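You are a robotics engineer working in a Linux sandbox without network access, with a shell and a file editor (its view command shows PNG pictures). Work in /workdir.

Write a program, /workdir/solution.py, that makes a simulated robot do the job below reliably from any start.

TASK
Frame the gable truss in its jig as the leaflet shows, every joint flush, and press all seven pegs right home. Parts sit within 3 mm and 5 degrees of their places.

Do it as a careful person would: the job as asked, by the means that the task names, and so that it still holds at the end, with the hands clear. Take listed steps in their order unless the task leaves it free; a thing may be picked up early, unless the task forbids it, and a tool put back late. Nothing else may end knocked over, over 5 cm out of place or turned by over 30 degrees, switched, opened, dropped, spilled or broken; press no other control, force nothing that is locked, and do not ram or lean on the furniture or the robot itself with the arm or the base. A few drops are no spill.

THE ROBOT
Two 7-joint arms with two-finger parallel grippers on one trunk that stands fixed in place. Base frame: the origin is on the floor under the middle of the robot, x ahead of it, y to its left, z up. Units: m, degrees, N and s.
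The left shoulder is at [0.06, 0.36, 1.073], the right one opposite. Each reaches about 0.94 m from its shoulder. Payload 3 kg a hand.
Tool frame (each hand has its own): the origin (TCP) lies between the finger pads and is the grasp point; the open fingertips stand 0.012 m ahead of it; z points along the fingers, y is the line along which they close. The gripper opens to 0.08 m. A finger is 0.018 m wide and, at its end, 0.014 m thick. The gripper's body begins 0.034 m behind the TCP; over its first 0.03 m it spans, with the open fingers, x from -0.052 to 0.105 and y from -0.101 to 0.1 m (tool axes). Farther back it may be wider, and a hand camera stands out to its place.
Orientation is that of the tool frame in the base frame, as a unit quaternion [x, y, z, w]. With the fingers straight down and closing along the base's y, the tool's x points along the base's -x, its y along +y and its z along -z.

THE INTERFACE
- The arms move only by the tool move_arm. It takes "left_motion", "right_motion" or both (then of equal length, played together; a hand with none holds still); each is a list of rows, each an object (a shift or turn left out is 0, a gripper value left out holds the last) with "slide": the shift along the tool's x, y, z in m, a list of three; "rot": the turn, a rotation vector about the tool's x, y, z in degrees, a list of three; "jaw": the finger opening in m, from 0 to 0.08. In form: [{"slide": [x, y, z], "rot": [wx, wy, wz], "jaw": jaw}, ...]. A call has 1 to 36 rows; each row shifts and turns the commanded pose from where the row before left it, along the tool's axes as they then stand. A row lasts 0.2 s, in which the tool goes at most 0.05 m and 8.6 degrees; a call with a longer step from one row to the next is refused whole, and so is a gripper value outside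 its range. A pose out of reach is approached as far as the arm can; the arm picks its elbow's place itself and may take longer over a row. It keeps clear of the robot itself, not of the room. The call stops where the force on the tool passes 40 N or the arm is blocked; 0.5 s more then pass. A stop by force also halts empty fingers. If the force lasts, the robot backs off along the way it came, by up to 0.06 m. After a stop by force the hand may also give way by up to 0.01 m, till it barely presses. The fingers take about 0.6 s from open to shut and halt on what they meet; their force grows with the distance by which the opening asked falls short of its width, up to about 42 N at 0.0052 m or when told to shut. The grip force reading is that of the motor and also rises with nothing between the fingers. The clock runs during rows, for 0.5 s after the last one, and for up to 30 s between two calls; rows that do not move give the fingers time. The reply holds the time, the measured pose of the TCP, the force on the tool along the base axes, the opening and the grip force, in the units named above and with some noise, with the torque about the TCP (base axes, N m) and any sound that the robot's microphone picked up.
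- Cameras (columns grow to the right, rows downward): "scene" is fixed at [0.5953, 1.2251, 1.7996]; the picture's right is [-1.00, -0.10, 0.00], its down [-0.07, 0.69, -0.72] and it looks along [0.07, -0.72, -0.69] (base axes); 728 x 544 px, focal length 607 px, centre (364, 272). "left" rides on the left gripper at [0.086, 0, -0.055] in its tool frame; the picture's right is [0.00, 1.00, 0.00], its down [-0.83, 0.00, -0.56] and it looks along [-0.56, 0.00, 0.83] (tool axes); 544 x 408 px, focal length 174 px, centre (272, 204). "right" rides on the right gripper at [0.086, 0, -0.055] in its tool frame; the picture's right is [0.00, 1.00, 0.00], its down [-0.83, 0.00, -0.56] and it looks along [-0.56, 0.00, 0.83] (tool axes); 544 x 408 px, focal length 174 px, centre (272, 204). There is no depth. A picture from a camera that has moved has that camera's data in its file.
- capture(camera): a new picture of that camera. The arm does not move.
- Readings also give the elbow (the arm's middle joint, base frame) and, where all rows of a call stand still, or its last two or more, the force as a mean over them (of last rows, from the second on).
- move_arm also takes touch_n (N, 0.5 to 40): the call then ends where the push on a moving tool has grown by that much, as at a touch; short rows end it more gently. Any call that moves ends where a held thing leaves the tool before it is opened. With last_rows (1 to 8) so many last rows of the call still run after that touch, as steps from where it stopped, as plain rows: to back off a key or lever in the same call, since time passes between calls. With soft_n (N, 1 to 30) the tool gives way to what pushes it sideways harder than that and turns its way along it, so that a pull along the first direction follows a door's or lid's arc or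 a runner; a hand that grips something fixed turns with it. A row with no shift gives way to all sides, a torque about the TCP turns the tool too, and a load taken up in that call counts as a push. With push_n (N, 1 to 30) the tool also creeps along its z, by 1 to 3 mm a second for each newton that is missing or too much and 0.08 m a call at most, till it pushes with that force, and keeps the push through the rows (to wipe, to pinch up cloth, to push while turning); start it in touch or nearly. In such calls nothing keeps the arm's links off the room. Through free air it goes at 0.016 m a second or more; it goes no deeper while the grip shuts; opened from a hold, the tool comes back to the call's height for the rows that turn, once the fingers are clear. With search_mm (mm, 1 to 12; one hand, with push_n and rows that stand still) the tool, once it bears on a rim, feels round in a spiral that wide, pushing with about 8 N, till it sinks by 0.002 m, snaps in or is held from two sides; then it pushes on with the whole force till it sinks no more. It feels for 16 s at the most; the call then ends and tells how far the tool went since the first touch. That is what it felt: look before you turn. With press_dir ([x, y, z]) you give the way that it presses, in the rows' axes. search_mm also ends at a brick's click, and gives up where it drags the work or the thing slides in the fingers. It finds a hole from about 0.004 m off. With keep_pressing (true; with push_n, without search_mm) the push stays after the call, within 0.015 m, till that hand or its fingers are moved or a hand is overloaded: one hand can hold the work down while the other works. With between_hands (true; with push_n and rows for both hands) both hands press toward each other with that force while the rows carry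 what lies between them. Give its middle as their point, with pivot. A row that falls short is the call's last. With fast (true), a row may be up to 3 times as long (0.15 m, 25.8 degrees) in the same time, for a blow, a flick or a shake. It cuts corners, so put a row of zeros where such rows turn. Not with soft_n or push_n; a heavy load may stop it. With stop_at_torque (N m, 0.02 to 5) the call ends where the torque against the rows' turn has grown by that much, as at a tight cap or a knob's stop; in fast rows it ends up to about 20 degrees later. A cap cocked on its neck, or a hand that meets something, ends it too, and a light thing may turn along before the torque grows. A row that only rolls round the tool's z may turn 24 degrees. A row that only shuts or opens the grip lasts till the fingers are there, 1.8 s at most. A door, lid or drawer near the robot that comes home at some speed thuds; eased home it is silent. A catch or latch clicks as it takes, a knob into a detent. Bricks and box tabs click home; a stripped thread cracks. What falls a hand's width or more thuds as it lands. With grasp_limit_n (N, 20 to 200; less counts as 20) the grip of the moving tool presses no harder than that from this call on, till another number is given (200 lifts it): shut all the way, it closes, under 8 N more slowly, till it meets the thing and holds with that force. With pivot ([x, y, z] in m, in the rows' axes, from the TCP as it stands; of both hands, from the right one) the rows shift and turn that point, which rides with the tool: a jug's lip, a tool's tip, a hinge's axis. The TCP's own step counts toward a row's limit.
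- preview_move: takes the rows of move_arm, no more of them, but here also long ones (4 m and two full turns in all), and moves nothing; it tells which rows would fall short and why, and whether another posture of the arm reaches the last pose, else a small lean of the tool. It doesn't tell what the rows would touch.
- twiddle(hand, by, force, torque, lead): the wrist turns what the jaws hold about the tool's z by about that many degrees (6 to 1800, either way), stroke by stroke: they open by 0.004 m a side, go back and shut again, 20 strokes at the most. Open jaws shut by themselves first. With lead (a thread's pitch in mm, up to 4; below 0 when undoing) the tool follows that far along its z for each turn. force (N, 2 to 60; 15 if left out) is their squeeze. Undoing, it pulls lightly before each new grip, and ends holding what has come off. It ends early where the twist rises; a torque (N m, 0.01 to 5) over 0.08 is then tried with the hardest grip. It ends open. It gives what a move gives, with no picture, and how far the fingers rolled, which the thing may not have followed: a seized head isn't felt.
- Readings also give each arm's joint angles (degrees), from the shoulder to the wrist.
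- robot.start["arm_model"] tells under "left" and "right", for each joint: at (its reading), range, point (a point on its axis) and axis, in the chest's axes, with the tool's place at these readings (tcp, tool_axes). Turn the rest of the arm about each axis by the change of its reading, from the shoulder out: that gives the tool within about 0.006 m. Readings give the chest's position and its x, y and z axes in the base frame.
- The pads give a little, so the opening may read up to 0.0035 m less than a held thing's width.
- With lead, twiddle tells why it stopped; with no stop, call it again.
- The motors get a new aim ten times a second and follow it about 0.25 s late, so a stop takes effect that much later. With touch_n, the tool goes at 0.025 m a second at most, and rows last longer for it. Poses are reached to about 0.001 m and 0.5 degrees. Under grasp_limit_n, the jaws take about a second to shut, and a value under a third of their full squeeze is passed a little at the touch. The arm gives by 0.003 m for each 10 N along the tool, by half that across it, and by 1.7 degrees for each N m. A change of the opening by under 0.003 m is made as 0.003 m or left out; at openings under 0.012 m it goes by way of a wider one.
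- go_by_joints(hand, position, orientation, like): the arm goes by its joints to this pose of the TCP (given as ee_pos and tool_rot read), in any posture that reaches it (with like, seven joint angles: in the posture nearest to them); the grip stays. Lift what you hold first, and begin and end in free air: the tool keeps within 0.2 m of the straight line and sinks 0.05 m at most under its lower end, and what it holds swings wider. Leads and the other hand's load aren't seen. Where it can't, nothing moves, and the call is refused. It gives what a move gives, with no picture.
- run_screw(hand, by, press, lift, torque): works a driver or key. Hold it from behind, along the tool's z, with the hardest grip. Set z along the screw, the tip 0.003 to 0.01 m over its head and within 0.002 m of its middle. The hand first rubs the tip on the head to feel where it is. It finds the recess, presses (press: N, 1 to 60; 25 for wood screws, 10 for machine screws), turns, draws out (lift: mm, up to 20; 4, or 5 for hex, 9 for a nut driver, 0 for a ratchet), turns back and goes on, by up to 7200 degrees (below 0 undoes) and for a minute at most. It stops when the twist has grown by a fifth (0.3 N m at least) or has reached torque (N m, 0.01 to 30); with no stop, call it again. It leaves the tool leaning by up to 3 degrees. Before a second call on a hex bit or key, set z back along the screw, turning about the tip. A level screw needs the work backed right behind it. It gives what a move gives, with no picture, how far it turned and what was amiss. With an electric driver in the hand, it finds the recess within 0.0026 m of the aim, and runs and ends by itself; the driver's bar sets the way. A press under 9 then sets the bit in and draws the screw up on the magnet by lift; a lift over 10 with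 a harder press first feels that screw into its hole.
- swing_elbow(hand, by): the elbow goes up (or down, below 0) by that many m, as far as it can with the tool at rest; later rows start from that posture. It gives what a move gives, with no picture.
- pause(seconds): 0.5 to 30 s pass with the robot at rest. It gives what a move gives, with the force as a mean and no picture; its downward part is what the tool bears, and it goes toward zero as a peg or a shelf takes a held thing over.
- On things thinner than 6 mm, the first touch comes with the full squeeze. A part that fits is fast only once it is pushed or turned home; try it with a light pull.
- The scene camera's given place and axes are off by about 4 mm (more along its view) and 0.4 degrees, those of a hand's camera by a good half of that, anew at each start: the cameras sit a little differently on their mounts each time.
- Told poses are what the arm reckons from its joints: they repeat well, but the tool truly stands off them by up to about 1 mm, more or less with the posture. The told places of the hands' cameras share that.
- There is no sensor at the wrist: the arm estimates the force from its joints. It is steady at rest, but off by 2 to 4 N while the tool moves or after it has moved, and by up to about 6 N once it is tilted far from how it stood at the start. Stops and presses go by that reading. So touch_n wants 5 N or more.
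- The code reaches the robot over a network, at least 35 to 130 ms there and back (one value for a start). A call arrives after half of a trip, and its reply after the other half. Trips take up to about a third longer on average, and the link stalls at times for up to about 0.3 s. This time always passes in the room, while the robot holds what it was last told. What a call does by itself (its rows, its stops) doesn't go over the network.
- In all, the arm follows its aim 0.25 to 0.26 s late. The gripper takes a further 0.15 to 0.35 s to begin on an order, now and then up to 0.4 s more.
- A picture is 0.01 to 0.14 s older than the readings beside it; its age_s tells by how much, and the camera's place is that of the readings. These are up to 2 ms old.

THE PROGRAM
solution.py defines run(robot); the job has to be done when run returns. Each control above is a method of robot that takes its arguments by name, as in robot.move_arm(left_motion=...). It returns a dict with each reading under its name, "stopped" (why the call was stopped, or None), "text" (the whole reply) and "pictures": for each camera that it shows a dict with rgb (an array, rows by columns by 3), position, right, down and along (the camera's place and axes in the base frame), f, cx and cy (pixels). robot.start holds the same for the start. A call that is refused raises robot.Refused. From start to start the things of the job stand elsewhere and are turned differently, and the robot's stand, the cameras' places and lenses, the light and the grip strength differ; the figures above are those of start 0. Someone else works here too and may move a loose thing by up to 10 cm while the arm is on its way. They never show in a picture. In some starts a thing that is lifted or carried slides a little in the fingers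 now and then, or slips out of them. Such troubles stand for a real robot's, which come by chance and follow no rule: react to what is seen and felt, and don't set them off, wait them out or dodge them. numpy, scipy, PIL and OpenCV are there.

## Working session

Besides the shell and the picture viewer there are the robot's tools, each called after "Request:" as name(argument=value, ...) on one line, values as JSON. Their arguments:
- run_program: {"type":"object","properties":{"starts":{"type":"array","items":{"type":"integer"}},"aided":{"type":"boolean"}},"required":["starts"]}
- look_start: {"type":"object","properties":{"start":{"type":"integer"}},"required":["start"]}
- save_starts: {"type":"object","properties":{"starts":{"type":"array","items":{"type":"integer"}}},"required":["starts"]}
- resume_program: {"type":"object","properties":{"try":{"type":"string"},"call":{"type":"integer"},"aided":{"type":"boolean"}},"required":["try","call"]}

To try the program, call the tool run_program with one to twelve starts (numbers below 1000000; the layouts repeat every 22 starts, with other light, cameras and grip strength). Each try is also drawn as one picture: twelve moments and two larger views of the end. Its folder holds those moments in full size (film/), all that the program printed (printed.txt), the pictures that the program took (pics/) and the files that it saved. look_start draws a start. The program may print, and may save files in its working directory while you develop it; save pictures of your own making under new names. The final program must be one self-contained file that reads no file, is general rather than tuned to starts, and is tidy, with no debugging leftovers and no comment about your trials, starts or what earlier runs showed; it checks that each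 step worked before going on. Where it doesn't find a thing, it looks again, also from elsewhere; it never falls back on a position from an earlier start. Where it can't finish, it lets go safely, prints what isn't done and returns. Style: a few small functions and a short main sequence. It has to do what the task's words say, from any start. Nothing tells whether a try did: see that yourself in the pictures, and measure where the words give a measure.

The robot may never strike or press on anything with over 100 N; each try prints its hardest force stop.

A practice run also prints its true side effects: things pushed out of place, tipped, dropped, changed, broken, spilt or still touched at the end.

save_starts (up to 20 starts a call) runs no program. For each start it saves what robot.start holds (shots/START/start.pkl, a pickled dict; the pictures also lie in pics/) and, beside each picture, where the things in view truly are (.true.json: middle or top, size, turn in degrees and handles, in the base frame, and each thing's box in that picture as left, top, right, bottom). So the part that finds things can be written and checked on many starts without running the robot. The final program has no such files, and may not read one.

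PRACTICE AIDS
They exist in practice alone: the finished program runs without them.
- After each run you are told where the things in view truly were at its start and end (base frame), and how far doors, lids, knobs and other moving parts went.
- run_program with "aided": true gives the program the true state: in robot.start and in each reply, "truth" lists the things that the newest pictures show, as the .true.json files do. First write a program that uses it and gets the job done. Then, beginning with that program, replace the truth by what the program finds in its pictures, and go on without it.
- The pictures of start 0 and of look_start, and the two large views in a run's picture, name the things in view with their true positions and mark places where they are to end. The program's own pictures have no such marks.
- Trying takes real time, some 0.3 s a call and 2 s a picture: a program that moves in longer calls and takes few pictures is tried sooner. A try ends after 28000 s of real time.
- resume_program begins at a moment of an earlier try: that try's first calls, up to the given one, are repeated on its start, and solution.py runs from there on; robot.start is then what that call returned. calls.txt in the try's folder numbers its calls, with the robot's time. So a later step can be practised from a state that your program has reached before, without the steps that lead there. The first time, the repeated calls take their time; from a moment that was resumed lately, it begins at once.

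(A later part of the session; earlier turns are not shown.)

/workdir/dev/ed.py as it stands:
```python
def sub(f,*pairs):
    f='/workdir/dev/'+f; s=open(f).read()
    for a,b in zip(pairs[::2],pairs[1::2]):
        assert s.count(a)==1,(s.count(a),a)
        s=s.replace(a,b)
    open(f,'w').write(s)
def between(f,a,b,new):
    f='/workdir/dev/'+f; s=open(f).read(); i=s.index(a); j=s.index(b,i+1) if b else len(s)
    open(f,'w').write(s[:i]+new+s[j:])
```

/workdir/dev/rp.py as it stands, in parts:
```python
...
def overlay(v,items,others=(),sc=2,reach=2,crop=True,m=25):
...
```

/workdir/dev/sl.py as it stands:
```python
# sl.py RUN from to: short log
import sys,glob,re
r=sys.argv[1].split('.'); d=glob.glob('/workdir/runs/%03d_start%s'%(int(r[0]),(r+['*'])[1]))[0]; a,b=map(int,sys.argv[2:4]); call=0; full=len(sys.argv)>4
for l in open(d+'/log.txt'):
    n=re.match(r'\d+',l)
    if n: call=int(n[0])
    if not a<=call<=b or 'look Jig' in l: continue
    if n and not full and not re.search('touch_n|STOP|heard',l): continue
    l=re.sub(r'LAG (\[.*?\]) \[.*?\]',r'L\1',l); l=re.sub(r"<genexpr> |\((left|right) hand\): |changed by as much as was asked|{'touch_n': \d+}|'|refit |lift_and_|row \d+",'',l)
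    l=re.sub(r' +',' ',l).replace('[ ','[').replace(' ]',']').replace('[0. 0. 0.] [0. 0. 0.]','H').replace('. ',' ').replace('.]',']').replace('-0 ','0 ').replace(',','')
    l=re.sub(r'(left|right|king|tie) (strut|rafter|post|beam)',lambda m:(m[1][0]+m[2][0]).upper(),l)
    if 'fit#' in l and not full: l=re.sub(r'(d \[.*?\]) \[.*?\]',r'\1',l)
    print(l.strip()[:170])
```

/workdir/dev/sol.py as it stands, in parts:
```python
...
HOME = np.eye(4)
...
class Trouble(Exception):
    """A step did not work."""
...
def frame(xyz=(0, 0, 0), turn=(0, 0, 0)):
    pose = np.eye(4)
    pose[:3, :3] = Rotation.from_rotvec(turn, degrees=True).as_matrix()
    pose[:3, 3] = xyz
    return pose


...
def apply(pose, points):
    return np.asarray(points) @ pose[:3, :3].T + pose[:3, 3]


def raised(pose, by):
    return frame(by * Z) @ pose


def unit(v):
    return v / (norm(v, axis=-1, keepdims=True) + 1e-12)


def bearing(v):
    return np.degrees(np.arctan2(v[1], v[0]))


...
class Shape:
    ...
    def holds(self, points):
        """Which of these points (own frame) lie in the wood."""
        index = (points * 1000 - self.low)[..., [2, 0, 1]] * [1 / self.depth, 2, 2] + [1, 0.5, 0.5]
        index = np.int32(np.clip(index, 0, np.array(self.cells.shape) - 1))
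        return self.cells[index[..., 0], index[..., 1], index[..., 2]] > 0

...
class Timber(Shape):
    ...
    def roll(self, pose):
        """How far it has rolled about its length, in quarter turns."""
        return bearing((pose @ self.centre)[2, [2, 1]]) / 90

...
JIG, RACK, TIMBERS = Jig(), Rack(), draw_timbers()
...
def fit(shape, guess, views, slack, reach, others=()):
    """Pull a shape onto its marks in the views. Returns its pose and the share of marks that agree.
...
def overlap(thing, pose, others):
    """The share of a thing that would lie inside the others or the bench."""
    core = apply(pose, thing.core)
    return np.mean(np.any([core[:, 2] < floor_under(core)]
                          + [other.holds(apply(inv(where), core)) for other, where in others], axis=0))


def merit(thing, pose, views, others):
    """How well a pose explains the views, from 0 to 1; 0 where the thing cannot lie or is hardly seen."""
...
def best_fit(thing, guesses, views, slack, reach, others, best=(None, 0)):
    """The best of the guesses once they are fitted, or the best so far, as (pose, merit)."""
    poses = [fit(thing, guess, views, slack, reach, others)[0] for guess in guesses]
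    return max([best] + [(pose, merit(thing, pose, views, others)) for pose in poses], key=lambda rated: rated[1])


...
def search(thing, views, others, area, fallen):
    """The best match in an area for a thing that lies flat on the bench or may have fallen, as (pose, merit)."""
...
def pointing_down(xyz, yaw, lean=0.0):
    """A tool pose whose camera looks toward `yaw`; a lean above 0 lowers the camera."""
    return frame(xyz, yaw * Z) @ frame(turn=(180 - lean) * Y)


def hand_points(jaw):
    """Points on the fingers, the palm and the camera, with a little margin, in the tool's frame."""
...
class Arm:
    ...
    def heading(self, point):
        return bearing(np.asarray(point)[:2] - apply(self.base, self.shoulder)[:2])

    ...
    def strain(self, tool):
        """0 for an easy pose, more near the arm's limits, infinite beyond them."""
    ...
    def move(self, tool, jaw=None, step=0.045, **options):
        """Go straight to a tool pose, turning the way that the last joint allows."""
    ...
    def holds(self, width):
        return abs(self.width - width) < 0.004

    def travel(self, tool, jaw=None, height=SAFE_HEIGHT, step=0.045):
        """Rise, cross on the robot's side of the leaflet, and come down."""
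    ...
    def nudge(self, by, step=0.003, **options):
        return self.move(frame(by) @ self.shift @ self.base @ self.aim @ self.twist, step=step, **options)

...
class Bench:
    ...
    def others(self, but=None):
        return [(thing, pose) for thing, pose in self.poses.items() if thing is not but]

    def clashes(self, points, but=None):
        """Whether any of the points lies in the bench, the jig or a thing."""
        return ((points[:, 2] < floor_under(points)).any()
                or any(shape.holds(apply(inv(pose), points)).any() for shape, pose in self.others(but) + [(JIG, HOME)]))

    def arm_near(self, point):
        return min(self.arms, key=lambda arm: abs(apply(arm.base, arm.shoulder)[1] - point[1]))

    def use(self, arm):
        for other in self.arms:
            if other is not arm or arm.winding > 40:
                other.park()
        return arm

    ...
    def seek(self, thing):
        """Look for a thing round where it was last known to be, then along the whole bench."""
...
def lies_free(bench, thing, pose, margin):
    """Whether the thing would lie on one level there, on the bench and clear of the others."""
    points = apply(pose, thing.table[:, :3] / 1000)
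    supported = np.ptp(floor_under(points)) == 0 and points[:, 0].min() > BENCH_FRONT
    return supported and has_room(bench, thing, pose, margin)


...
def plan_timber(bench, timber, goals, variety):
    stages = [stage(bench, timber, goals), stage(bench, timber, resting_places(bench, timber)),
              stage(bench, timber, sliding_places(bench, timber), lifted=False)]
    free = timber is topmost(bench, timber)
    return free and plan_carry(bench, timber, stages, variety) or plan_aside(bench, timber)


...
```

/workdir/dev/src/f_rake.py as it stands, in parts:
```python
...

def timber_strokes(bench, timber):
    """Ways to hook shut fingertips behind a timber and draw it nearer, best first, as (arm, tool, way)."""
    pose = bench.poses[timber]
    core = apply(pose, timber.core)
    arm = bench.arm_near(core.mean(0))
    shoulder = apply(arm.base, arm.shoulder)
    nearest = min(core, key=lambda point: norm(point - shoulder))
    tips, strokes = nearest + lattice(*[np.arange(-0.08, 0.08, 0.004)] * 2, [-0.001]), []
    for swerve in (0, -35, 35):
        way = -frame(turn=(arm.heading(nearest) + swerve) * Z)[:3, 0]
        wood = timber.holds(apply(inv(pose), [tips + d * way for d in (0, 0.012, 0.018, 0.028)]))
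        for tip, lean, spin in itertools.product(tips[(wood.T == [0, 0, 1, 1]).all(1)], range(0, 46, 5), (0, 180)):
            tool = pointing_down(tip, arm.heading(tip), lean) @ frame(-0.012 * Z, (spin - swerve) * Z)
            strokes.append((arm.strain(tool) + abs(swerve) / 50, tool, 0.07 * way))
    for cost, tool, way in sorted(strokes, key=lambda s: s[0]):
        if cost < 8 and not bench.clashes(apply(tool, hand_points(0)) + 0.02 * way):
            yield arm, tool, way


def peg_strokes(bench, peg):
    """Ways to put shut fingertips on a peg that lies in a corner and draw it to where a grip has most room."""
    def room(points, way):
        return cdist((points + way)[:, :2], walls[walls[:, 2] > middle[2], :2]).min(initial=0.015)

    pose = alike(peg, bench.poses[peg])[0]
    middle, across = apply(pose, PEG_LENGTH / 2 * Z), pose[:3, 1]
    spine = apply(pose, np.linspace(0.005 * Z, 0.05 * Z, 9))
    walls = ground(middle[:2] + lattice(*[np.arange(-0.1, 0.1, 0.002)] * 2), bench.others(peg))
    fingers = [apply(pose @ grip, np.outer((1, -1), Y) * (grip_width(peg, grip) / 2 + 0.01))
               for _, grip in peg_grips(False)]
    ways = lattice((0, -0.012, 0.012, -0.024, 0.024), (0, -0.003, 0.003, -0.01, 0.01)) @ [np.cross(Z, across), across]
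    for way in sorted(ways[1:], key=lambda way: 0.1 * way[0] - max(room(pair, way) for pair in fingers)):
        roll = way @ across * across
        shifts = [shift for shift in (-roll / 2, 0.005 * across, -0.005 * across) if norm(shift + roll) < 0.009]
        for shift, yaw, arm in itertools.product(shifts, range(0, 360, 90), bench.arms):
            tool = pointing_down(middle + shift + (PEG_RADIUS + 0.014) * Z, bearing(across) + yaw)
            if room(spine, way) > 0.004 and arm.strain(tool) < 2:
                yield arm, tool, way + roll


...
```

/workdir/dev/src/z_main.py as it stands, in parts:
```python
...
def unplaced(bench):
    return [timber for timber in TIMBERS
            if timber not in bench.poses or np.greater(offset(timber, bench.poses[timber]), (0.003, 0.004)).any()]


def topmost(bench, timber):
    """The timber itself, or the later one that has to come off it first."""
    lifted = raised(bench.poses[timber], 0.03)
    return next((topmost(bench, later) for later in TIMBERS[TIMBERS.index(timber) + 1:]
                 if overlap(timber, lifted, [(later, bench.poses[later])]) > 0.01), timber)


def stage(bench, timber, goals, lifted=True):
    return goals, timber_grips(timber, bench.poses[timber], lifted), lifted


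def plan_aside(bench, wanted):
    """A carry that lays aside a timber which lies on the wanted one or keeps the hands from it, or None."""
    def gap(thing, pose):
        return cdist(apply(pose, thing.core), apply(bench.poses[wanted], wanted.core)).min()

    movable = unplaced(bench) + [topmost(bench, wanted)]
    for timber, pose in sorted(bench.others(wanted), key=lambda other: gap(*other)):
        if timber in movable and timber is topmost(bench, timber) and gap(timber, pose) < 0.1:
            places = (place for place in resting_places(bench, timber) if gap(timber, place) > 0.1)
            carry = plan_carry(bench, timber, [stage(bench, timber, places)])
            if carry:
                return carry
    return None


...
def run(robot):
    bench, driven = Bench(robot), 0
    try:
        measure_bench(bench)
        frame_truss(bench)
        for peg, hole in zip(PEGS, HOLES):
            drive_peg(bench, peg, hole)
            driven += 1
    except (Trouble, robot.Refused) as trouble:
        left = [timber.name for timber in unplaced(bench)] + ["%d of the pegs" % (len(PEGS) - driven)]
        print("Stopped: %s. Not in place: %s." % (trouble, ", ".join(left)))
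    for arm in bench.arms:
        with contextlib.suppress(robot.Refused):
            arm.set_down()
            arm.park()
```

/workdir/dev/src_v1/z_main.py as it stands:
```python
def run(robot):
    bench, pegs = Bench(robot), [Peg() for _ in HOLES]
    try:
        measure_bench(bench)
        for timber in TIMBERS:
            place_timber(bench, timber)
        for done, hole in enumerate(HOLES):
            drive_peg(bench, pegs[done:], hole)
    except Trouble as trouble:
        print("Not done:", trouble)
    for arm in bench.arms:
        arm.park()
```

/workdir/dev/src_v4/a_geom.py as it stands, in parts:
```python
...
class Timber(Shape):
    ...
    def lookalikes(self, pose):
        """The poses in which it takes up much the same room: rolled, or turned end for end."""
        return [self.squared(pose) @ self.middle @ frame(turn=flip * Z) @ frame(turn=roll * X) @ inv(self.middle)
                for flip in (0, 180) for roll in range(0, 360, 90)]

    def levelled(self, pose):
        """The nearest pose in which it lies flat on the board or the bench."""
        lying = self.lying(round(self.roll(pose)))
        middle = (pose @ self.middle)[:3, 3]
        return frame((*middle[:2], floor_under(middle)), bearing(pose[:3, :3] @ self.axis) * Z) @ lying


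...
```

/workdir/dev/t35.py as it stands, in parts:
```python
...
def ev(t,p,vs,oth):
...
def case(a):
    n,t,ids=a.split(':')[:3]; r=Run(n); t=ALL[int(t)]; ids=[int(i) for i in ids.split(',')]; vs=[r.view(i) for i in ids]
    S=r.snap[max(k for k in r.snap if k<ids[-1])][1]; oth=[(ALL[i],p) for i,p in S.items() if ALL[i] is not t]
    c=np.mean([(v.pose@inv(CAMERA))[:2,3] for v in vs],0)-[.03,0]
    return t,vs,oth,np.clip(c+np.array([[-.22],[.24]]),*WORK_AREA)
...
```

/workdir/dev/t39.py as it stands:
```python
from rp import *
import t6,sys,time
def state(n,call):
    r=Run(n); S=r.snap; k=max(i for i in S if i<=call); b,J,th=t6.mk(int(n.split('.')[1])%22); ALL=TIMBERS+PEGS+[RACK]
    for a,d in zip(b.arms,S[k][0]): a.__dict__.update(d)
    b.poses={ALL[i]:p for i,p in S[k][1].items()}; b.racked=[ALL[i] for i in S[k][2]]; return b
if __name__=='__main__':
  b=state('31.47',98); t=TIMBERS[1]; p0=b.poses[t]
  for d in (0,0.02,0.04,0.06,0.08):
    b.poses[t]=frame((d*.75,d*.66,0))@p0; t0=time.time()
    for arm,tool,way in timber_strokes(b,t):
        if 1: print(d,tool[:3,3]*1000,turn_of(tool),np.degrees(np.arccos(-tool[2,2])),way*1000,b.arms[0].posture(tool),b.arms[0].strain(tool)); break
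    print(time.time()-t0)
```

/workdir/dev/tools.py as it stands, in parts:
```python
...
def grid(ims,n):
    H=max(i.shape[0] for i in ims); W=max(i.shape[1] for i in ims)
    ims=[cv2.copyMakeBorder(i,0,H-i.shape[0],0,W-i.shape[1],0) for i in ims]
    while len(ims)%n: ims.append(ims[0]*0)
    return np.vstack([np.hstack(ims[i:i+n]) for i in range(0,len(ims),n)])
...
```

View /tmp/o.png

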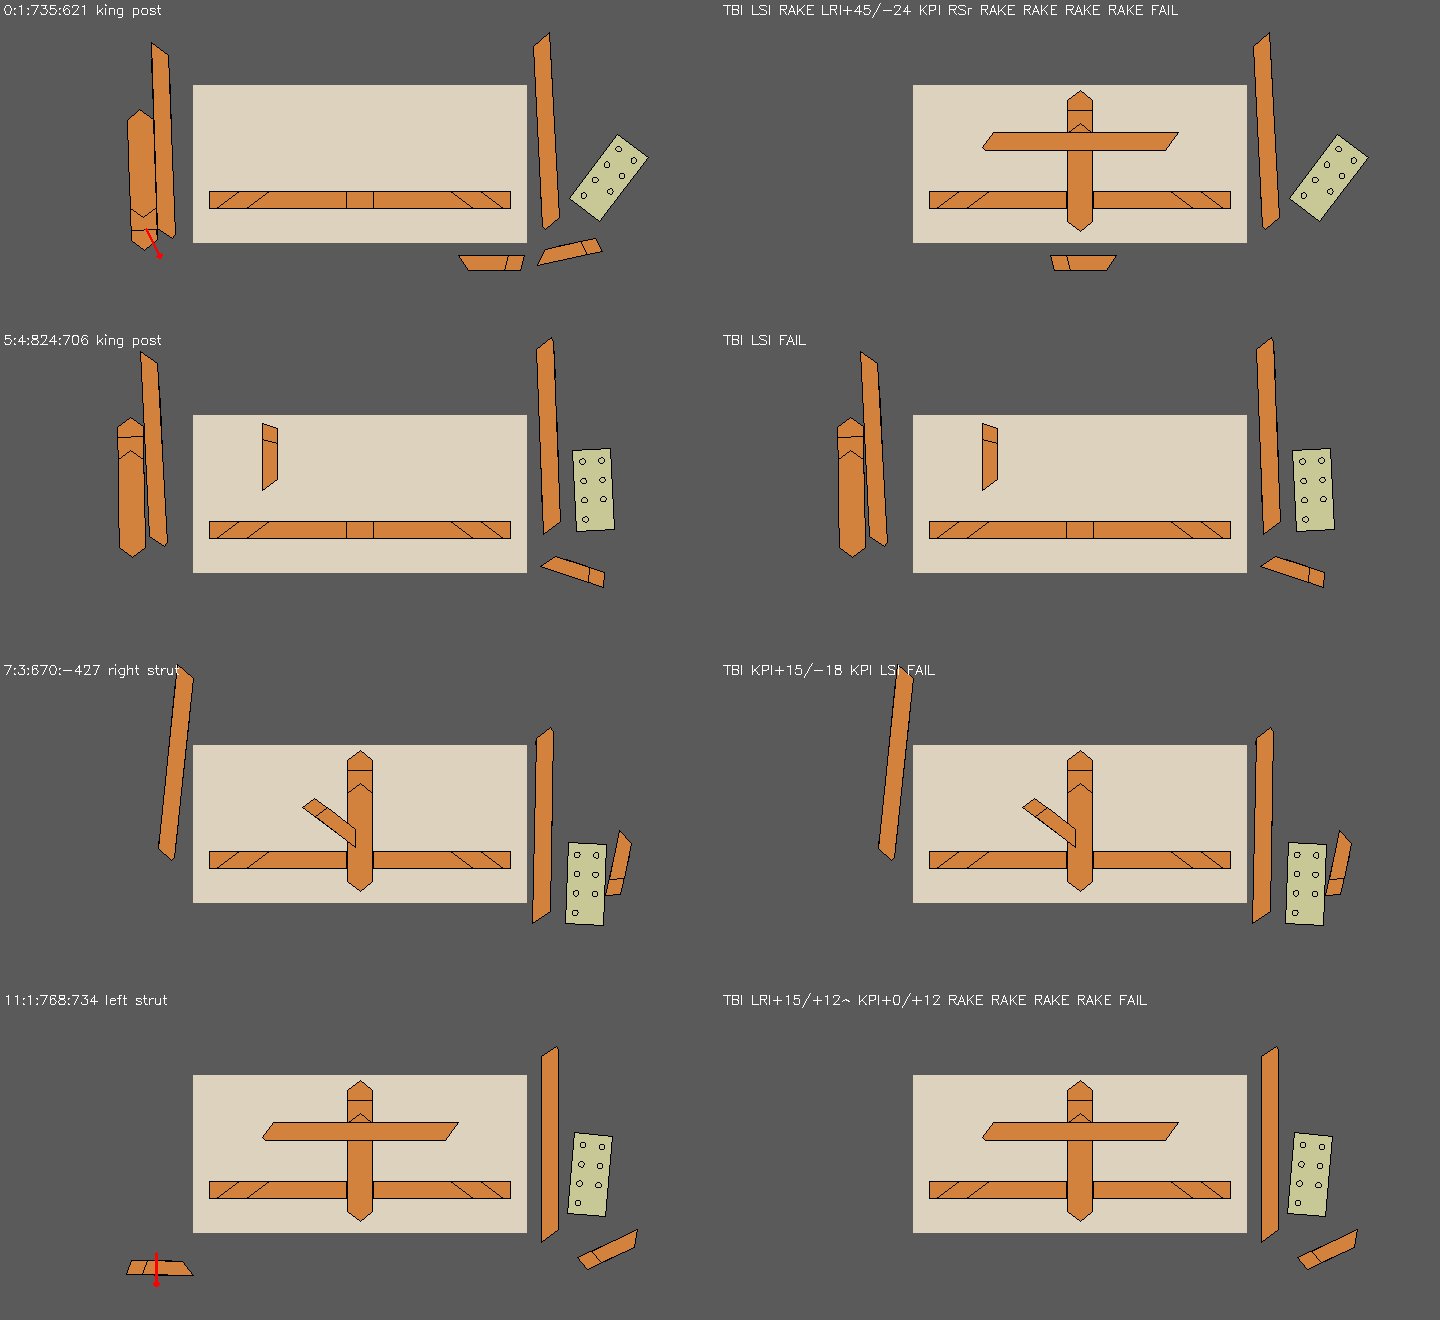

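```bash
cd /workdir/dev; pkill -f t41.py; python3 - <<'P'
from ed import *
f='src/f_rake.py'
between(f,'def timber_strokes','def peg_strokes','''def timber_strokes(bench, timber):
    """Ways to hook shut fingertips behind a timber and draw it nearer or into the open, as (arm, tool, way)."""
    pose, strokes = bench.poses[timber], []
    core, rest = apply(pose, timber.core), np.vstack([apply(p, other.core) for other, p in bench.others(timber)])
    arm, middle = bench.arm_near(core.mean(0)), core.mean(0)
    shoulder = apply(arm.base, arm.shoulder)
    for yaw in bearing(pose[:3, :3] @ timber.axis) + np.arange(0, 360, 15):
        way = 0.06 * frame(turn=yaw * Z)[:3, 0]
        if (norm(middle + way - shoulder) > max(0.82, norm(middle - shoulder) - 0.02) or abs(middle + way)[1] > 0.68
                or not all(lies_free(bench, timber, frame(share * way) @ pose, 0) for share in (0.5, 1))):
            continue
        room = min(cdist(core[::7] + way, rest[::7]).min(), 0.04)
        tips = core[core[:, 2] > core[:, 2].max() - 0.004] - 0.3 * way
        wood = timber.holds(apply(inv(pose), [tips, tips + 0.2 * way, tips + 0.45 * way]))
        for tip, lean, spin in itertools.product(tips[(wood.T == [0, 0, 1]).all(1)], range(0, 41, 5), (0, 180)):
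            tool = pointing_down(tip, arm.heading(tip), lean) @ frame(-0.011 * Z, (spin + arm.heading(tip) - yaw) * Z)
            askew = abs(np.cross(tip - middle, unit(way))[2])
            strokes.append((arm.strain(tool) + lean / 50 + 10 * askew - 40 * room, tool, 1.2 * way))
    for cost, tool, way in sorted(strokes, key=lambda s: s[0]):
        if cost < 8 and not bench.clashes(apply(tool, hand_points(0))):
            yield arm, tool, way


''')
f='src/z_main.py'
between(f,'def topmost','def stage','''def topmost(bench, timber):
    """The timber itself, or the later one that first has to come off it or out of its place."""
    ways = [raised(pose, 0.025) for pose in (bench.poses[timber], HOME)]
    return next((topmost(bench, later) for later in TIMBERS[TIMBERS.index(timber) + 1:]
                 if any(overlap(timber, way, [(later, bench.poses[later])]) > 0.01 for way in ways)), timber)


''')
sub(f,'''    def gap(thing, pose):
        return cdist(apply(pose, thing.core), apply(bench.poses[wanted], wanted.core)).min()

    movable = unplaced(bench) + [topmost(bench, wanted)]
    for timber, pose in sorted(bench.others(wanted), key=lambda other: gap(*other)):
        if timber in movable and timber is topmost(bench, timber) and gap(timber, pose) < 0.1:
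''','''    def gap(thing, pose):
        core = apply(pose, thing.core[::3])
        return min(cdist(core, apply(bench.poses[wanted], wanted.core)).min(), cdist(core, wanted.core).min() + 0.06)

    near = sorted((t for t in unplaced(bench) if gap(t, bench.poses[t]) < 0.1), key=lambda t: gap(t, bench.poses[t]))
    for timber in (topmost(bench, neighbour) for neighbour in near):
        if timber is not wanted:
''','''which lies on the wanted one or keeps the hands from it, or None."""''','''which keeps the hands from the wanted one or its place, or None."""''')
P
./build.sh; python3 t39.py | sed 's/np.float64//g' & python3 t42.py 0:1:735:621 5:4:824:706 7:3:670:-427 11:1:768:734 18:4:848:793 20:1:749:805; wait
```

```text
0 [ -1. 591.  30.] [ 25. 165.  24.] 20.000000000000068 [-69.  22.   0.] ((0.6804443408701147), (-62.46719415970978), (0.5040975570533273)) 0.20822398053236593
0.5545251369476318
0.02 [ 11. 612.  30.] [ 25. 161.  29.] 25.000000000000018 [-69.  22.   0.] ((0.692904184747429), (-62.86304018304179), (0.4582319362182544)) 0.6211538492277886
0.5470306873321533
0.04 [ 27. 616.  30.] [ 24. 157.  34.] 29.999999999999993 [-69.  22.   0.] ((0.6981788757490371), (-62.29767561886348), (0.3835095885973877)) 1.8371047585764229
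0.5858283042907715
0.06 [ 42. 629.  29.] [ 23. 153.  39.] 34.999999999999986 [-69.  22.   0.] ((0.7098477732955976), (-62.218639460099155), (0.35147705112387373)) 4.646834245031323
0.5443105697631836
0.5542488098144531
0:1:735:621 TBl LSl RAKE KPl LSl RSr RSl+0/+6 LRl-15/+6 RRr+0/+6 14
5:4:824:706 TBl LSl RAKE KPl-96/+0S KPl LSl RSl LRl-15/+12 RRr+0/+12 RRl 22
7:3:670:-427 TBl KPl+15/-18 KPl LSl RAKE RSr RSl LRl-105/+0S LRl RRr 22
11:1:768:734 TBl LRl+15/+12^ KPl+15/+6 LSl RSl+0/-6 LRl RRr-15/+12 8
18:4:848:793 TBl LSl-15/+0 RAKE KPl-130/+0S KPl+0/+6 LSl+0/+6 RSl RSl LRl-150/+6S LRl RRl+0/+6^ 24
20:1:749:805 TBl LRl+30/+12 KPl+15/+12 LSl RSl LRl RRr+15/+6^ RRl 9
```

```bash
cd /workdir/dev; python3 - <<'P'
from ed import *
f='src/z_main.py'
between(f,'def topmost','def stage','''def topmost(bench, timber, pose=None):
    """The timber itself, or the later one that has to come off it first (if it lay in this pose)."""
    lifted = raised(bench.poses[timber] if pose is None else pose, 0.025)
    return next((topmost(bench, later) for later in TIMBERS[TIMBERS.index(timber) + 1:]
                 if overlap(timber, lifted, [(later, bench.poses[later])]) > 0.01), timber)


''')
sub(f,'''    free = timber is topmost(bench, timber)
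''','''    free = timber is topmost(bench, timber) is topmost(bench, timber, HOME)
''')
P
./build.sh; python3 - <<'P'
from sol import *
for i,t in enumerate(TIMBERS): print(t.name,[round(overlap(t,raised(HOME,.025),[(o,HOME)]),3) for o in TIMBERS[i+1:]])
P
cat > ex11.py <<'P'
# push the right strut against the peg block, then go on
_adv=advance; _done=[]
def advance(bench,timber,variety):
    if timber is TIMBERS[4]: raise Trouble('enough')
    if timber is TIMBERS[3] and not _done:
        _done.append(1); arm=bench.use(bench.arms[1]); c=(bench.poses[timber]@timber.centre)[:3,3]
        for d,way in (((0,.09,0),(0,-.085,0)),(None,None)):
            if d is None:
                gap=apply(bench.poses[RACK],RACK.core)[:,0].min()-c[0]-.016
                d,way=(-.04,0,0),(gap+.015-.002,0,0)
            tool=pointing_down(np.r_[c[:2],.012]+d,0); arm.travel(raised(tool,.05),0); arm.move(tool,step=.004,touch_n=8); arm.nudge(np.array(way),touch_n=12); arm.move(raised(arm.tool,.07),step=.01)
            bench.seek(timber); c=(bench.poses[timber]@timber.centre)[:3,3]
    _adv(bench,timber,variety)
P
./build.sh dbg.py res.py ex11.py
```

```text
tie beam [np.float64(0.023), np.float64(0.0), np.float64(0.0), np.float64(0.028), np.float64(0.028)]
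king post [np.float64(0.015), np.float64(0.015), np.float64(0.023), np.float64(0.029)]
left strut [np.float64(0.0), np.float64(0.087), np.float64(0.0)]
right strut [np.float64(0.0), np.float64(0.087)]
left rafter [np.float64(0.0)]
right rafter []
```

Request:
resume_program(try="031_start47", call=98)

```text
start 47: the program ran to its end; ended at 574 s after 130 calls; force stops 0; side effects: none; picture: runs/035_start47/film.png
truly, at the start (base frame, m): tie beam middle [0.497, 0.381, 0.759], turned -90.0 degrees; king post middle [0.667, 0.926, 0.759], turned 147.0 degrees; left strut middle [0.463, 0.809, 0.759], turned -100.0 degrees; right strut middle [0.474, -0.13, 0.759], turned 85.0 degrees; left rafter middle [0.766, 0.767, 0.759], turned -1.0 degrees; right rafter middle [0.814, -0.087, 0.759], turned -1.0 degrees; oak peg middle [0.549, -0.177, 0.775], turned -91.0 degrees; oak peg middle [0.592, -0.178, 0.775], turned -91.0 degrees; oak peg middle [0.635, -0.179, 0.775], turned -91.0 degrees; oak peg middle [0.678, -0.179, 0.775], turned -91.0 degrees; oak peg middle [0.549, -0.219, 0.775], turned -91.0 degrees; oak peg middle [0.592, -0.22, 0.775], turned -91.0 degrees; oak peg middle [0.635, -0.221, 0.775], turned -91.0 degrees; peg block middle [0.613, -0.199, 0.754], turned -91.0 degrees
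truly, at the end (base frame, m): tie beam middle [0.644, 0.35, 0.771], turned -90.0 degrees; king post middle [0.731, 0.35, 0.771], turned 0.0 degrees; left strut middle [0.729, 0.409, 0.771], turned -126.0 degrees; right strut middle [0.729, 0.292, 0.771], turned -53.0 degrees; left rafter middle [0.504, 0.551, 0.759], turned 90.0 degrees; right rafter middle [0.814, -0.087, 0.759], turned -1.0 degrees; oak peg middle [0.551, -0.177, 0.775], turned -91.0 degrees; oak peg middle [0.594, -0.178, 0.775], turned -91.0 degrees; oak peg middle [0.637, -0.179, 0.775], turned -91.0 degrees; oak peg middle [0.68, -0.179, 0.775], turned -91.0 degrees; oak peg middle [0.55, -0.219, 0.775], turned -91.0 degrees; oak peg middle [0.593, -0.22, 0.775], turned -91.0 degrees; oak peg middle [0.636, -0.221, 0.775], turned -91.0 degrees; peg block middle [0.615, -0.199, 0.754], turned -91.0 degrees
Stopped: enough. Not in place: left rafter, right rafter, 7 of the pegs.
real s 305
```

```bash
cd /workdir/dev; python3 sl.py 35.47 98 410 f | grep -E "rake|>>|advance" | cut -c1-170
```

```text
101 l rake_out [-0.8 591.7 30.8] w0.0 F [0.6 -1.0 1.8]
103 l rake_out [-69.6 611.9 30.2] w0.0 F [3.2 -1.4 1.2]
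104 l rake_out [-69.6 612.1 90.6] w0.0 F [0.2 -1.3 -0.4]
>> search (KP [107 109 111 113] 0.98 [21.9 579.7 15.5] [0.08 0.08 147.16])
>> plan_carry (KP left [114 0 -0] lean 0 y-1 [81.9 450.3 -12.5] [0.05 -0.02 147.16] False)
>> plan_carry (KP left [0 0 0] lean 0 y-1 H True)
>> plan_carry (LS left [0 0 0] lean 0 y+1 [0 0 0] [0 0 0] True)
163 r advance [-169.5 -381.6 11.7] w0.0 F [-0.7 -0.1 1.2]
165 r advance [-169 -466.1 11.8] w0.0 F [-0.9 1.3 1.6]
166 r advance [-169.1 -466.1 81.4] w0.0 F [-0.6 -0.3 1.9]
>> search (RS [170 172 174 176] 0.98 [-174.2 -538.9 15.9] [0.04 -0.06 126.72])
>> search (LS [170 172 174 176] 0.7 [-173.9 -538.7 15.7] [0.07 -0.09 20.57])
179 r advance [-214.6 -538.7 11.8] w0.0 F [0.3 0.2 1.0]
180 r advance [-160.8 -539.1 11.9] w0.0 F [-1.9 0.5 0.2]
181 r advance [-161 -539 80.8] w0.0 F [-0.5 0.3 -0.5]
>> search (RS [185 187 189 191] 1.0 [-135.1 -541.8 16.1] [0.45 -0.08 142.46])
>> search (LS [185 187 189 191] 0.74 [-135.6 -545.8 -2.9] [55.74 163.98 -28.15])
>> plan_carry None
195 r rake_out [-111.1 -502 33.2] w0.0 F [-0.7 0.4 0.4]
197 r rake_out [-162.6 -553.2 33.4] w0.0 F [-0.2 0.6 1.0]
198 r rake_out [-163.2 -552.9 93.1] w0.0 F [-0.7 -0.4 -0.5]
>> search (RS [201 203 205 207] 0.98 [-172.5 -585.9 15.9] [0.19 -0.14 178.84])
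>> search (LS [201 203 205 207] 0.74 [-171.4 -587.4 -0.1] [1.6 169.34 -13.37])
>> plan_carry (RS left [0 0 6] lean 0 y+1 [0 0 0] [0 0 -0] True)
```

```bash
cd /workdir/dev; python3 - <<'P'
from ed import *
sub('src/z_main.py','if pose is None else pose, 0.025)','if pose is None else pose, 0.02)',
'''    except (Trouble, robot.Refused) as trouble:
''','''    except Exception as trouble:    # whatever went wrong, the hands must let go safely
''')
P
./build.sh; cat t35.py; grep ">> search ('tie" ../runs/030_start25/log.txt | sed -n 3,4p | cut -c1-80; grep ">> search ('tie" ../runs/030_start24/log.txt | cut -c1-80
```

```text
# t35.py RUN:thing:ids ... evidence for each roll hypothesis
from rp import *
import sys,sol,time
ALL=TIMBERS+PEGS+[RACK]
def ev(t,p,vs,oth):
    A=[];K=[];N=0
    for v in vs:
        pts,pix,nrm,found,kinds=match(v,t,p,2,oth); N+=(visible_marks(v,t,p,[])[3]==EDGE).sum()
        if not len(pts): continue
        sc=v.focal/norm(apply(p,pts)-v.pose[:3,3],axis=1)
        A+=list(found&(abs(((v.project(apply(p,pts))-pix)*nrm).sum(1))<np.maximum(1.3,.0007*sc))); K+=list(kinds)
    A=np.array(A);K=np.array(K)
    return 'E %d%% of %d/%d  O %d%% of %d'%(A[K==EDGE].sum()*100/max(1,(K==EDGE).sum()),(K==EDGE).sum(),N,A[K!=EDGE].sum()*100/max(1,(K!=EDGE).sum()),(K!=EDGE).sum())
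def case(a):
    n,t,ids=a.split(':')[:3]; r=Run(n); t=ALL[int(t)]; ids=[int(i) for i in ids.split(',')]; vs=[r.view(i) for i in ids]
    S=r.snap[max(k for k in r.snap if k<ids[-1])][1]; oth=[(ALL[i],p) for i,p in S.items() if ALL[i] is not t]
    c=np.mean([(v.pose@inv(CAMERA))[:2,3] for v in vs],0)-[.03,0]
    return t,vs,oth,np.clip(c+np.array([[-.22],[.24]]),*WORK_AREA)
if __name__=='__main__':
  ims=[]
  for a in sys.argv[1:]:
    t,vs,oth,area=case(a); print(a); R=[]
    for rolls in (0,1,-1,2):
        fs=[best_fit(t,flat_guesses(t,vs,oth,area,fl,6,rolls),vs,(15,10,10,8,8,5),11,oth) for fl in (-.006,.012,.036)]
        if not rolls: fs+=[best_fit(t,flat_guesses(t,vs,oth,area,BENCH,8),vs,(15,10,1,.3,.3,5),7,oth)]
        p,s=max(fs,key=lambda f:f[1])
        if s>.45: print('  ',rolls,'%.2f'%s,np.int32((p@t.centre)[:3,3]*1000),round(t.roll(p)*90),ev(t,p,vs,oth)); R.append((s,p))
    if R: ims+=[overlay(vs[0],[(t,R[0][1])],oth,1,crop=False),overlay(vs[2],[(t,max(R,key=lambda r:r[0])[1])],oth,1,crop=False)]
  cv2.imwrite('/tmp/o%s.png'%('' if t is TIMBERS[0] else '2'),grid(ims,4))
>> search ('tie beam', [89, 91, 93, 95], 0.97, '[-145.8  -57.8    8.1] [ -0.41 -
>> search ('tie beam', [119, 121, 123, 125], 0.89, '[-129.4   48.6    6.8] [  0.
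>> search ('tie beam', [17, 19, 21, 36, 38, 40], 0.93, '[-159.5  -23.7    3.8] [
>> search ('tie beam', [55, 57, 59, 61], 0.68, '[ -5.9 -42.   21.1] [ 0.18 79.77
>> search ('tie beam', [69, 71, 73, 75], 0.67, '[-6.1 -0.7 21.2] [ 0.18 80.15  0
>> search ('tie beam', [77, 79, 81, 83], 0.91, '[-5.9 -0.4 23.2] [ 0.02 26.89  0
```

```bash
cd /workdir/dev; cat > t43.py <<'P'
from t35 import *
ims=[]
for a,g in (('30.25:0:119,121,123,125',frame((-.1294,.0486,-.012))),('30.24:0:77,79,81,83',frame((-.0059,-.0004,.0232),26.9*Y)@frame((0,0,-.017)))):
    t,vs,oth,area=case(a)
    for reach,sl in ((11,(15,10,10,8,8,5)),(5,(15,3,3,3,3,2))):
        p,s=fit(t,g,vs,sl,reach,oth); print(a,reach,s,merit(t,p,vs,oth),overlap(t,p,oth),ev(t,p,vs,oth),(p@t.centre)[:3,3]*1000,t.roll(p)*90)
    ims+=[overlay(vs[k],[(t,p)],oth,2,crop=False)[:420] for k in (0,2)]
cv2.imwrite('/tmp/o.png',cv2.resize(grid(ims,2),None,fx=.75,fy=.75,interpolation=cv2.INTER_AREA))
P
python3 t43.py
```

```text
30.25:0:119,121,123,125 11 0.2119815668202765 0.6933232605575281 0.0 E 85% of 1525/1536  O 21% of 217 [-128.6   48.7    6. ] 7.832773314631261
30.25:0:119,121,123,125 5 0.22119815668202766 0.6957710519406444 0.0 E 85% of 1527/1538  O 22% of 217 [-128.6   48.7    6. ] 7.586101660492103
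30.24:0:77,79,81,83 11 0.907103825136612 0.9182837552442916 0.0 E 92% of 1731/1800  O 90% of 183 [-5.9 -0.4 23.2] 26.973850273908454
30.24:0:77,79,81,83 5 0.907103825136612 0.9186834707350201 0.0 E 92% of 1730/1800  O 90% of 183 [-5.9 -0.4 23.2] 26.96350184744748
```

View /tmp/o.png

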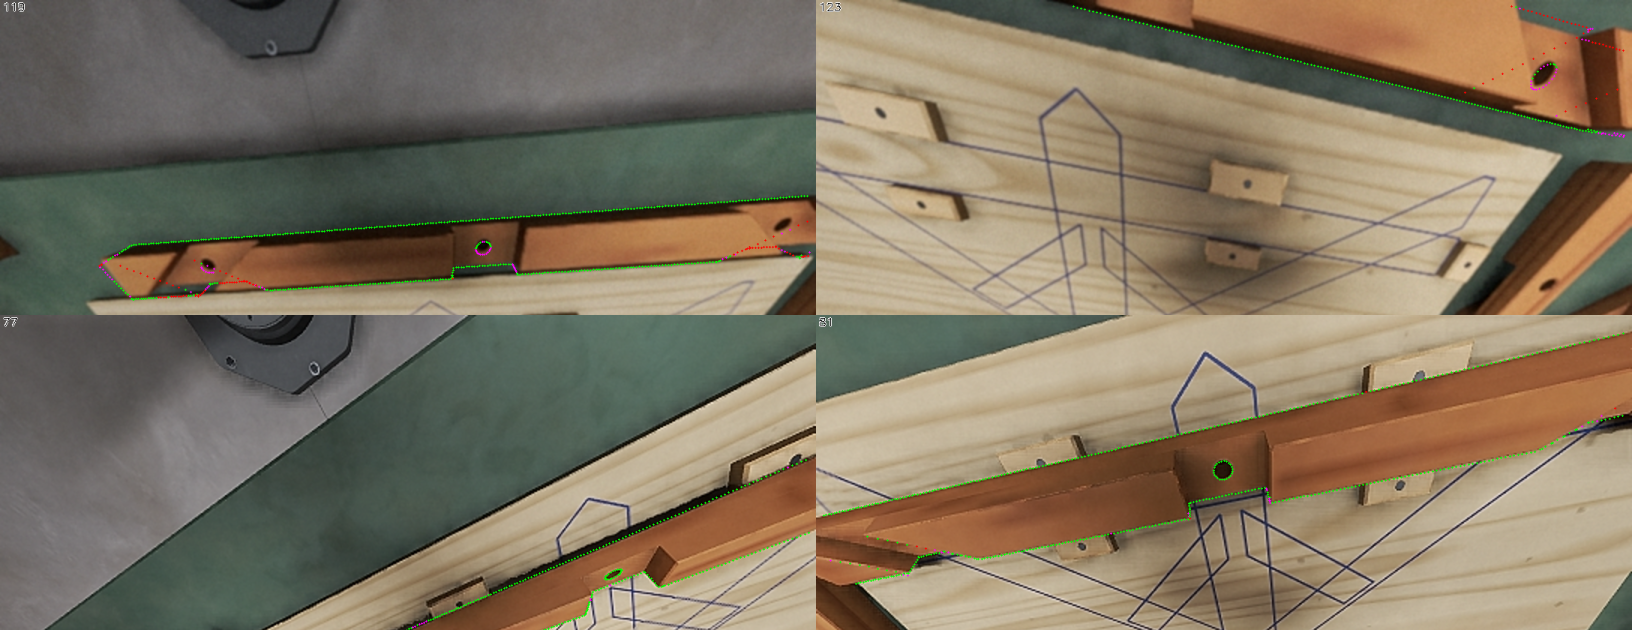

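```bash
cd /workdir/dev; python3 - <<'P'
from ed import *
sub('src/a_geom.py','for flip in (0, 180) for roll in range(0, 360, 90)]','for flip in (0, 180) for roll in range(0, 360, 30)]')
P
./build.sh; cat > t44.py <<'P'
from t35 import *
for a in sys.argv[1:]:
    n,i=a.split(':'); i=int(i); t,vs,oth,area=case('%s:0:%d,%d,%d,%d'%(n,i,i+2,i+4,i+6))
    p,s=search(t,vs,oth,area,True); print(a,'%.2f'%s,np.int32((p@t.centre)[:3,3]*1000),round(t.roll(p)*90),ev(t,p,vs,oth))
    R=[]
    for g in t.lookalikes(p)[::3]:
        for sl,re in (((15,10,10,8,8,5),11),((15,10,1,.3,.3,5),7)):
            q,m=best_fit(t,[t.levelled(g) if re==7 else g],vs,sl,re,oth)
            if m>.6: R.append((round(m,2),re,round(bearing(q[:3,:3]@t.axis)),np.int32((q@t.middle)[:3,3]*1000).tolist(),round(t.roll(q)*90),ev(t,q,vs,oth)))
    for r in sorted(R)[::-1][:4]: print('   ',*r)
P
export OMP_NUM_THREADS=1 OPENBLAS_NUM_THREADS=1; python3 t44.py 30.25:119 30.25:134 30.29:353 30.25:89 > /tmp/a.txt & python3 t44.py 30.24:55 30.24:69 30.24:77 30.29:151; wait; cat /tmp/a.txt
```

```text
30.24:55 0.66 [ -5 -42  21] 80 E 68% of 1759/1842  O 15% of 32
    0.66 11 90 [-3, -38, 21] 80 E 68% of 1762/1840  O 9% of 33
    0.63 7 -90 [0, -34, 14] 179 E 64% of 2900/3008  O 23% of 13
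    0.62 11 -90 [-3, -27, 20] -169 E 62% of 1748/1835  O 30% of 10
    0.62 7 90 [0, -37, 15] -179 E 62% of 2938/3053  O 10% of 20
30.24:69 0.87 [-6  0 23] 27 E 83% of 1655/1747  O 95% of 195
    0.65 11 90 [-4, 0, 21] 80 E 66% of 1717/1801  O 21% of 19
    0.63 11 -90 [-4, 0, 21] -80 E 63% of 1889/1982  O 29% of 37
    0.63 7 -90 [0, 2, 14] 179 E 63% of 2729/2786  O 28% of 14
    0.62 11 -90 [0, 1, 14] 179 E 62% of 2737/2793  O 28% of 14
30.24:77 0.92 [-5  0 23] 27 E 92% of 1731/1800  O 90% of 183
    0.66 11 -90 [-10, 0, 26] 177 E 67% of 2527/2606  O 33% of 18
    0.66 7 -90 [-10, 0, 26] 178 E 67% of 2533/2610  O 33% of 18
    0.64 11 90 [-10, 0, 26] -177 E 65% of 2565/2640  O 15% of 26
    0.64 7 90 [-10, 0, 26] -178 E 65% of 2571/2646  O 11% of 27
30.29:151 0.80 [-129    1    7] 3 E 95% of 1530/1567  O 32% of 221
    0.79 11 90 [-129, 1, 9] 3 E 93% of 1530/1566  O 34% of 221
    0.77 7 -90 [-129, 0, 8] 178 E 82% of 1523/1562  O 50% of 10
    0.77 7 -90 [-129, 0, 8] 88 E 83% of 1524/1565  O 56% of 64
    0.76 11 90 [-128, 0, 9] 94 E 81% of 1527/1566  O 52% of 23
30.25:119 0.82 [-129   48    6] 101 E 89% of 1815/1824  O 66% of 24
    0.82 11 90 [-127, 48, 6] 101 E 88% of 1816/1825  O 66% of 24
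    0.81 11 -90 [-127, 49, 5] 169 E 88% of 2424/2434  O 60% of 10
    0.81 7 -90 [-129, 48, 9] -2 E 94% of 1510/1520  O 42% of 249
    0.8 7 90 [-129, 48, 9] 92 E 86% of 1471/1481  O 60% of 23
30.25:134 0.85 [-130   48    6] -1 E 95% of 3113/3126  O 52% of 337
    0.85 11 -90 [-130, 48, 8] -1 E 95% of 3114/3127  O 52% of 337
    0.85 7 -90 [-130, 48, 8] -1 E 95% of 3115/3128  O 52% of 337
    0.84 11 -90 [-130, 47, 8] 179 E 91% of 3012/3024  O 33% of 6
    0.83 11 90 [-130, 47, 8] -179 E 90% of 3052/3064  O 50% of 14
30.29:353 0.75 [-131    1   10] 94 E 80% of 1537/1571  O 45% of 22
    0.75 11 90 [-129, 1, 10] 94 E 80% of 1536/1571  O 45% of 22
    0.74 11 90 [-130, 2, 9] 3 E 85% of 1544/1573  O 39% of 222
    0.74 11 -90 [-129, 2, 10] 87 E 79% of 1546/1575  O 42% of 64
    0.74 7 90 [-129, 1, 9] 92 E 78% of 1549/1575  O 36% of 22
30.25:89 0.88 [-145  -57    8] -92 E 96% of 1460/1479  O 100% of 3
    0.88 11 90 [-147, -57, 8] -92 E 96% of 1460/1479  O 100% of 3
    0.88 7 90 [-147, -57, 7] -91 E 96% of 1455/1474  O 100% of 3
    0.85 7 -90 [-147, -57, 7] 91 E 93% of 1303/1322  O 0% of 1
    0.84 11 -90 [-147, -57, 8] 93 E 92% of 1301/1321  O 0% of 1
```

```bash
cd /workdir/dev; cat > t43.py <<'P'
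from t35 import *
ims=[]
for a,g in (('30.25:0:119,121,123,125',frame((-.1294,.0486,-.012),180*Z)),('30.29:0:151,153,155,157',frame((-.129,.001,-.012))),('30.24:0:55,57,59,61',frame((-.0059,-.04,.0232),27*Y)@frame((0,0,-.017)))):
    t,vs,oth,area=case(a)
    for reach,sl in ((11,(15,10,10,8,8,5)),):
        p,s=fit(t,g,vs,sl,reach,oth); print(a,reach,s,merit(t,p,vs,oth),overlap(t,p,oth),ev(t,p,vs,oth),(p@t.centre)[:3,3]*1000,t.roll(p)*90)
    ims+=[overlay(vs[k],[(t,p)],oth,2,crop=False)[a:a+300] for k,a in ((0,200),(2,0))]
cv2.imwrite('/tmp/o.png',cv2.resize(grid(ims,2),None,fx=.8,fy=.8,interpolation=cv2.INTER_AREA))
P
python3 t43.py
```

```text
30.25:0:119,121,123,125 11 0.3446969696969697 0.7863371088737539 0.0 E 93% of 1535/1547  O 34% of 264 [-129.    48.3    6.6] -6.0686527999018995
30.29:0:151,153,155,157 11 0.3438914027149321 0.7894346403586808 0.0 E 93% of 1531/1567  O 34% of 221 [-129.3    1.2    7.1] 3.0122759503013
30.24:0:55,57,59,61 11 0.16738197424892703 0.4882320975575314 0.0 E 59% of 1702/1796  O 16% of 233 [ -6.6 -31.5  23.7] 25.916540496222567
```

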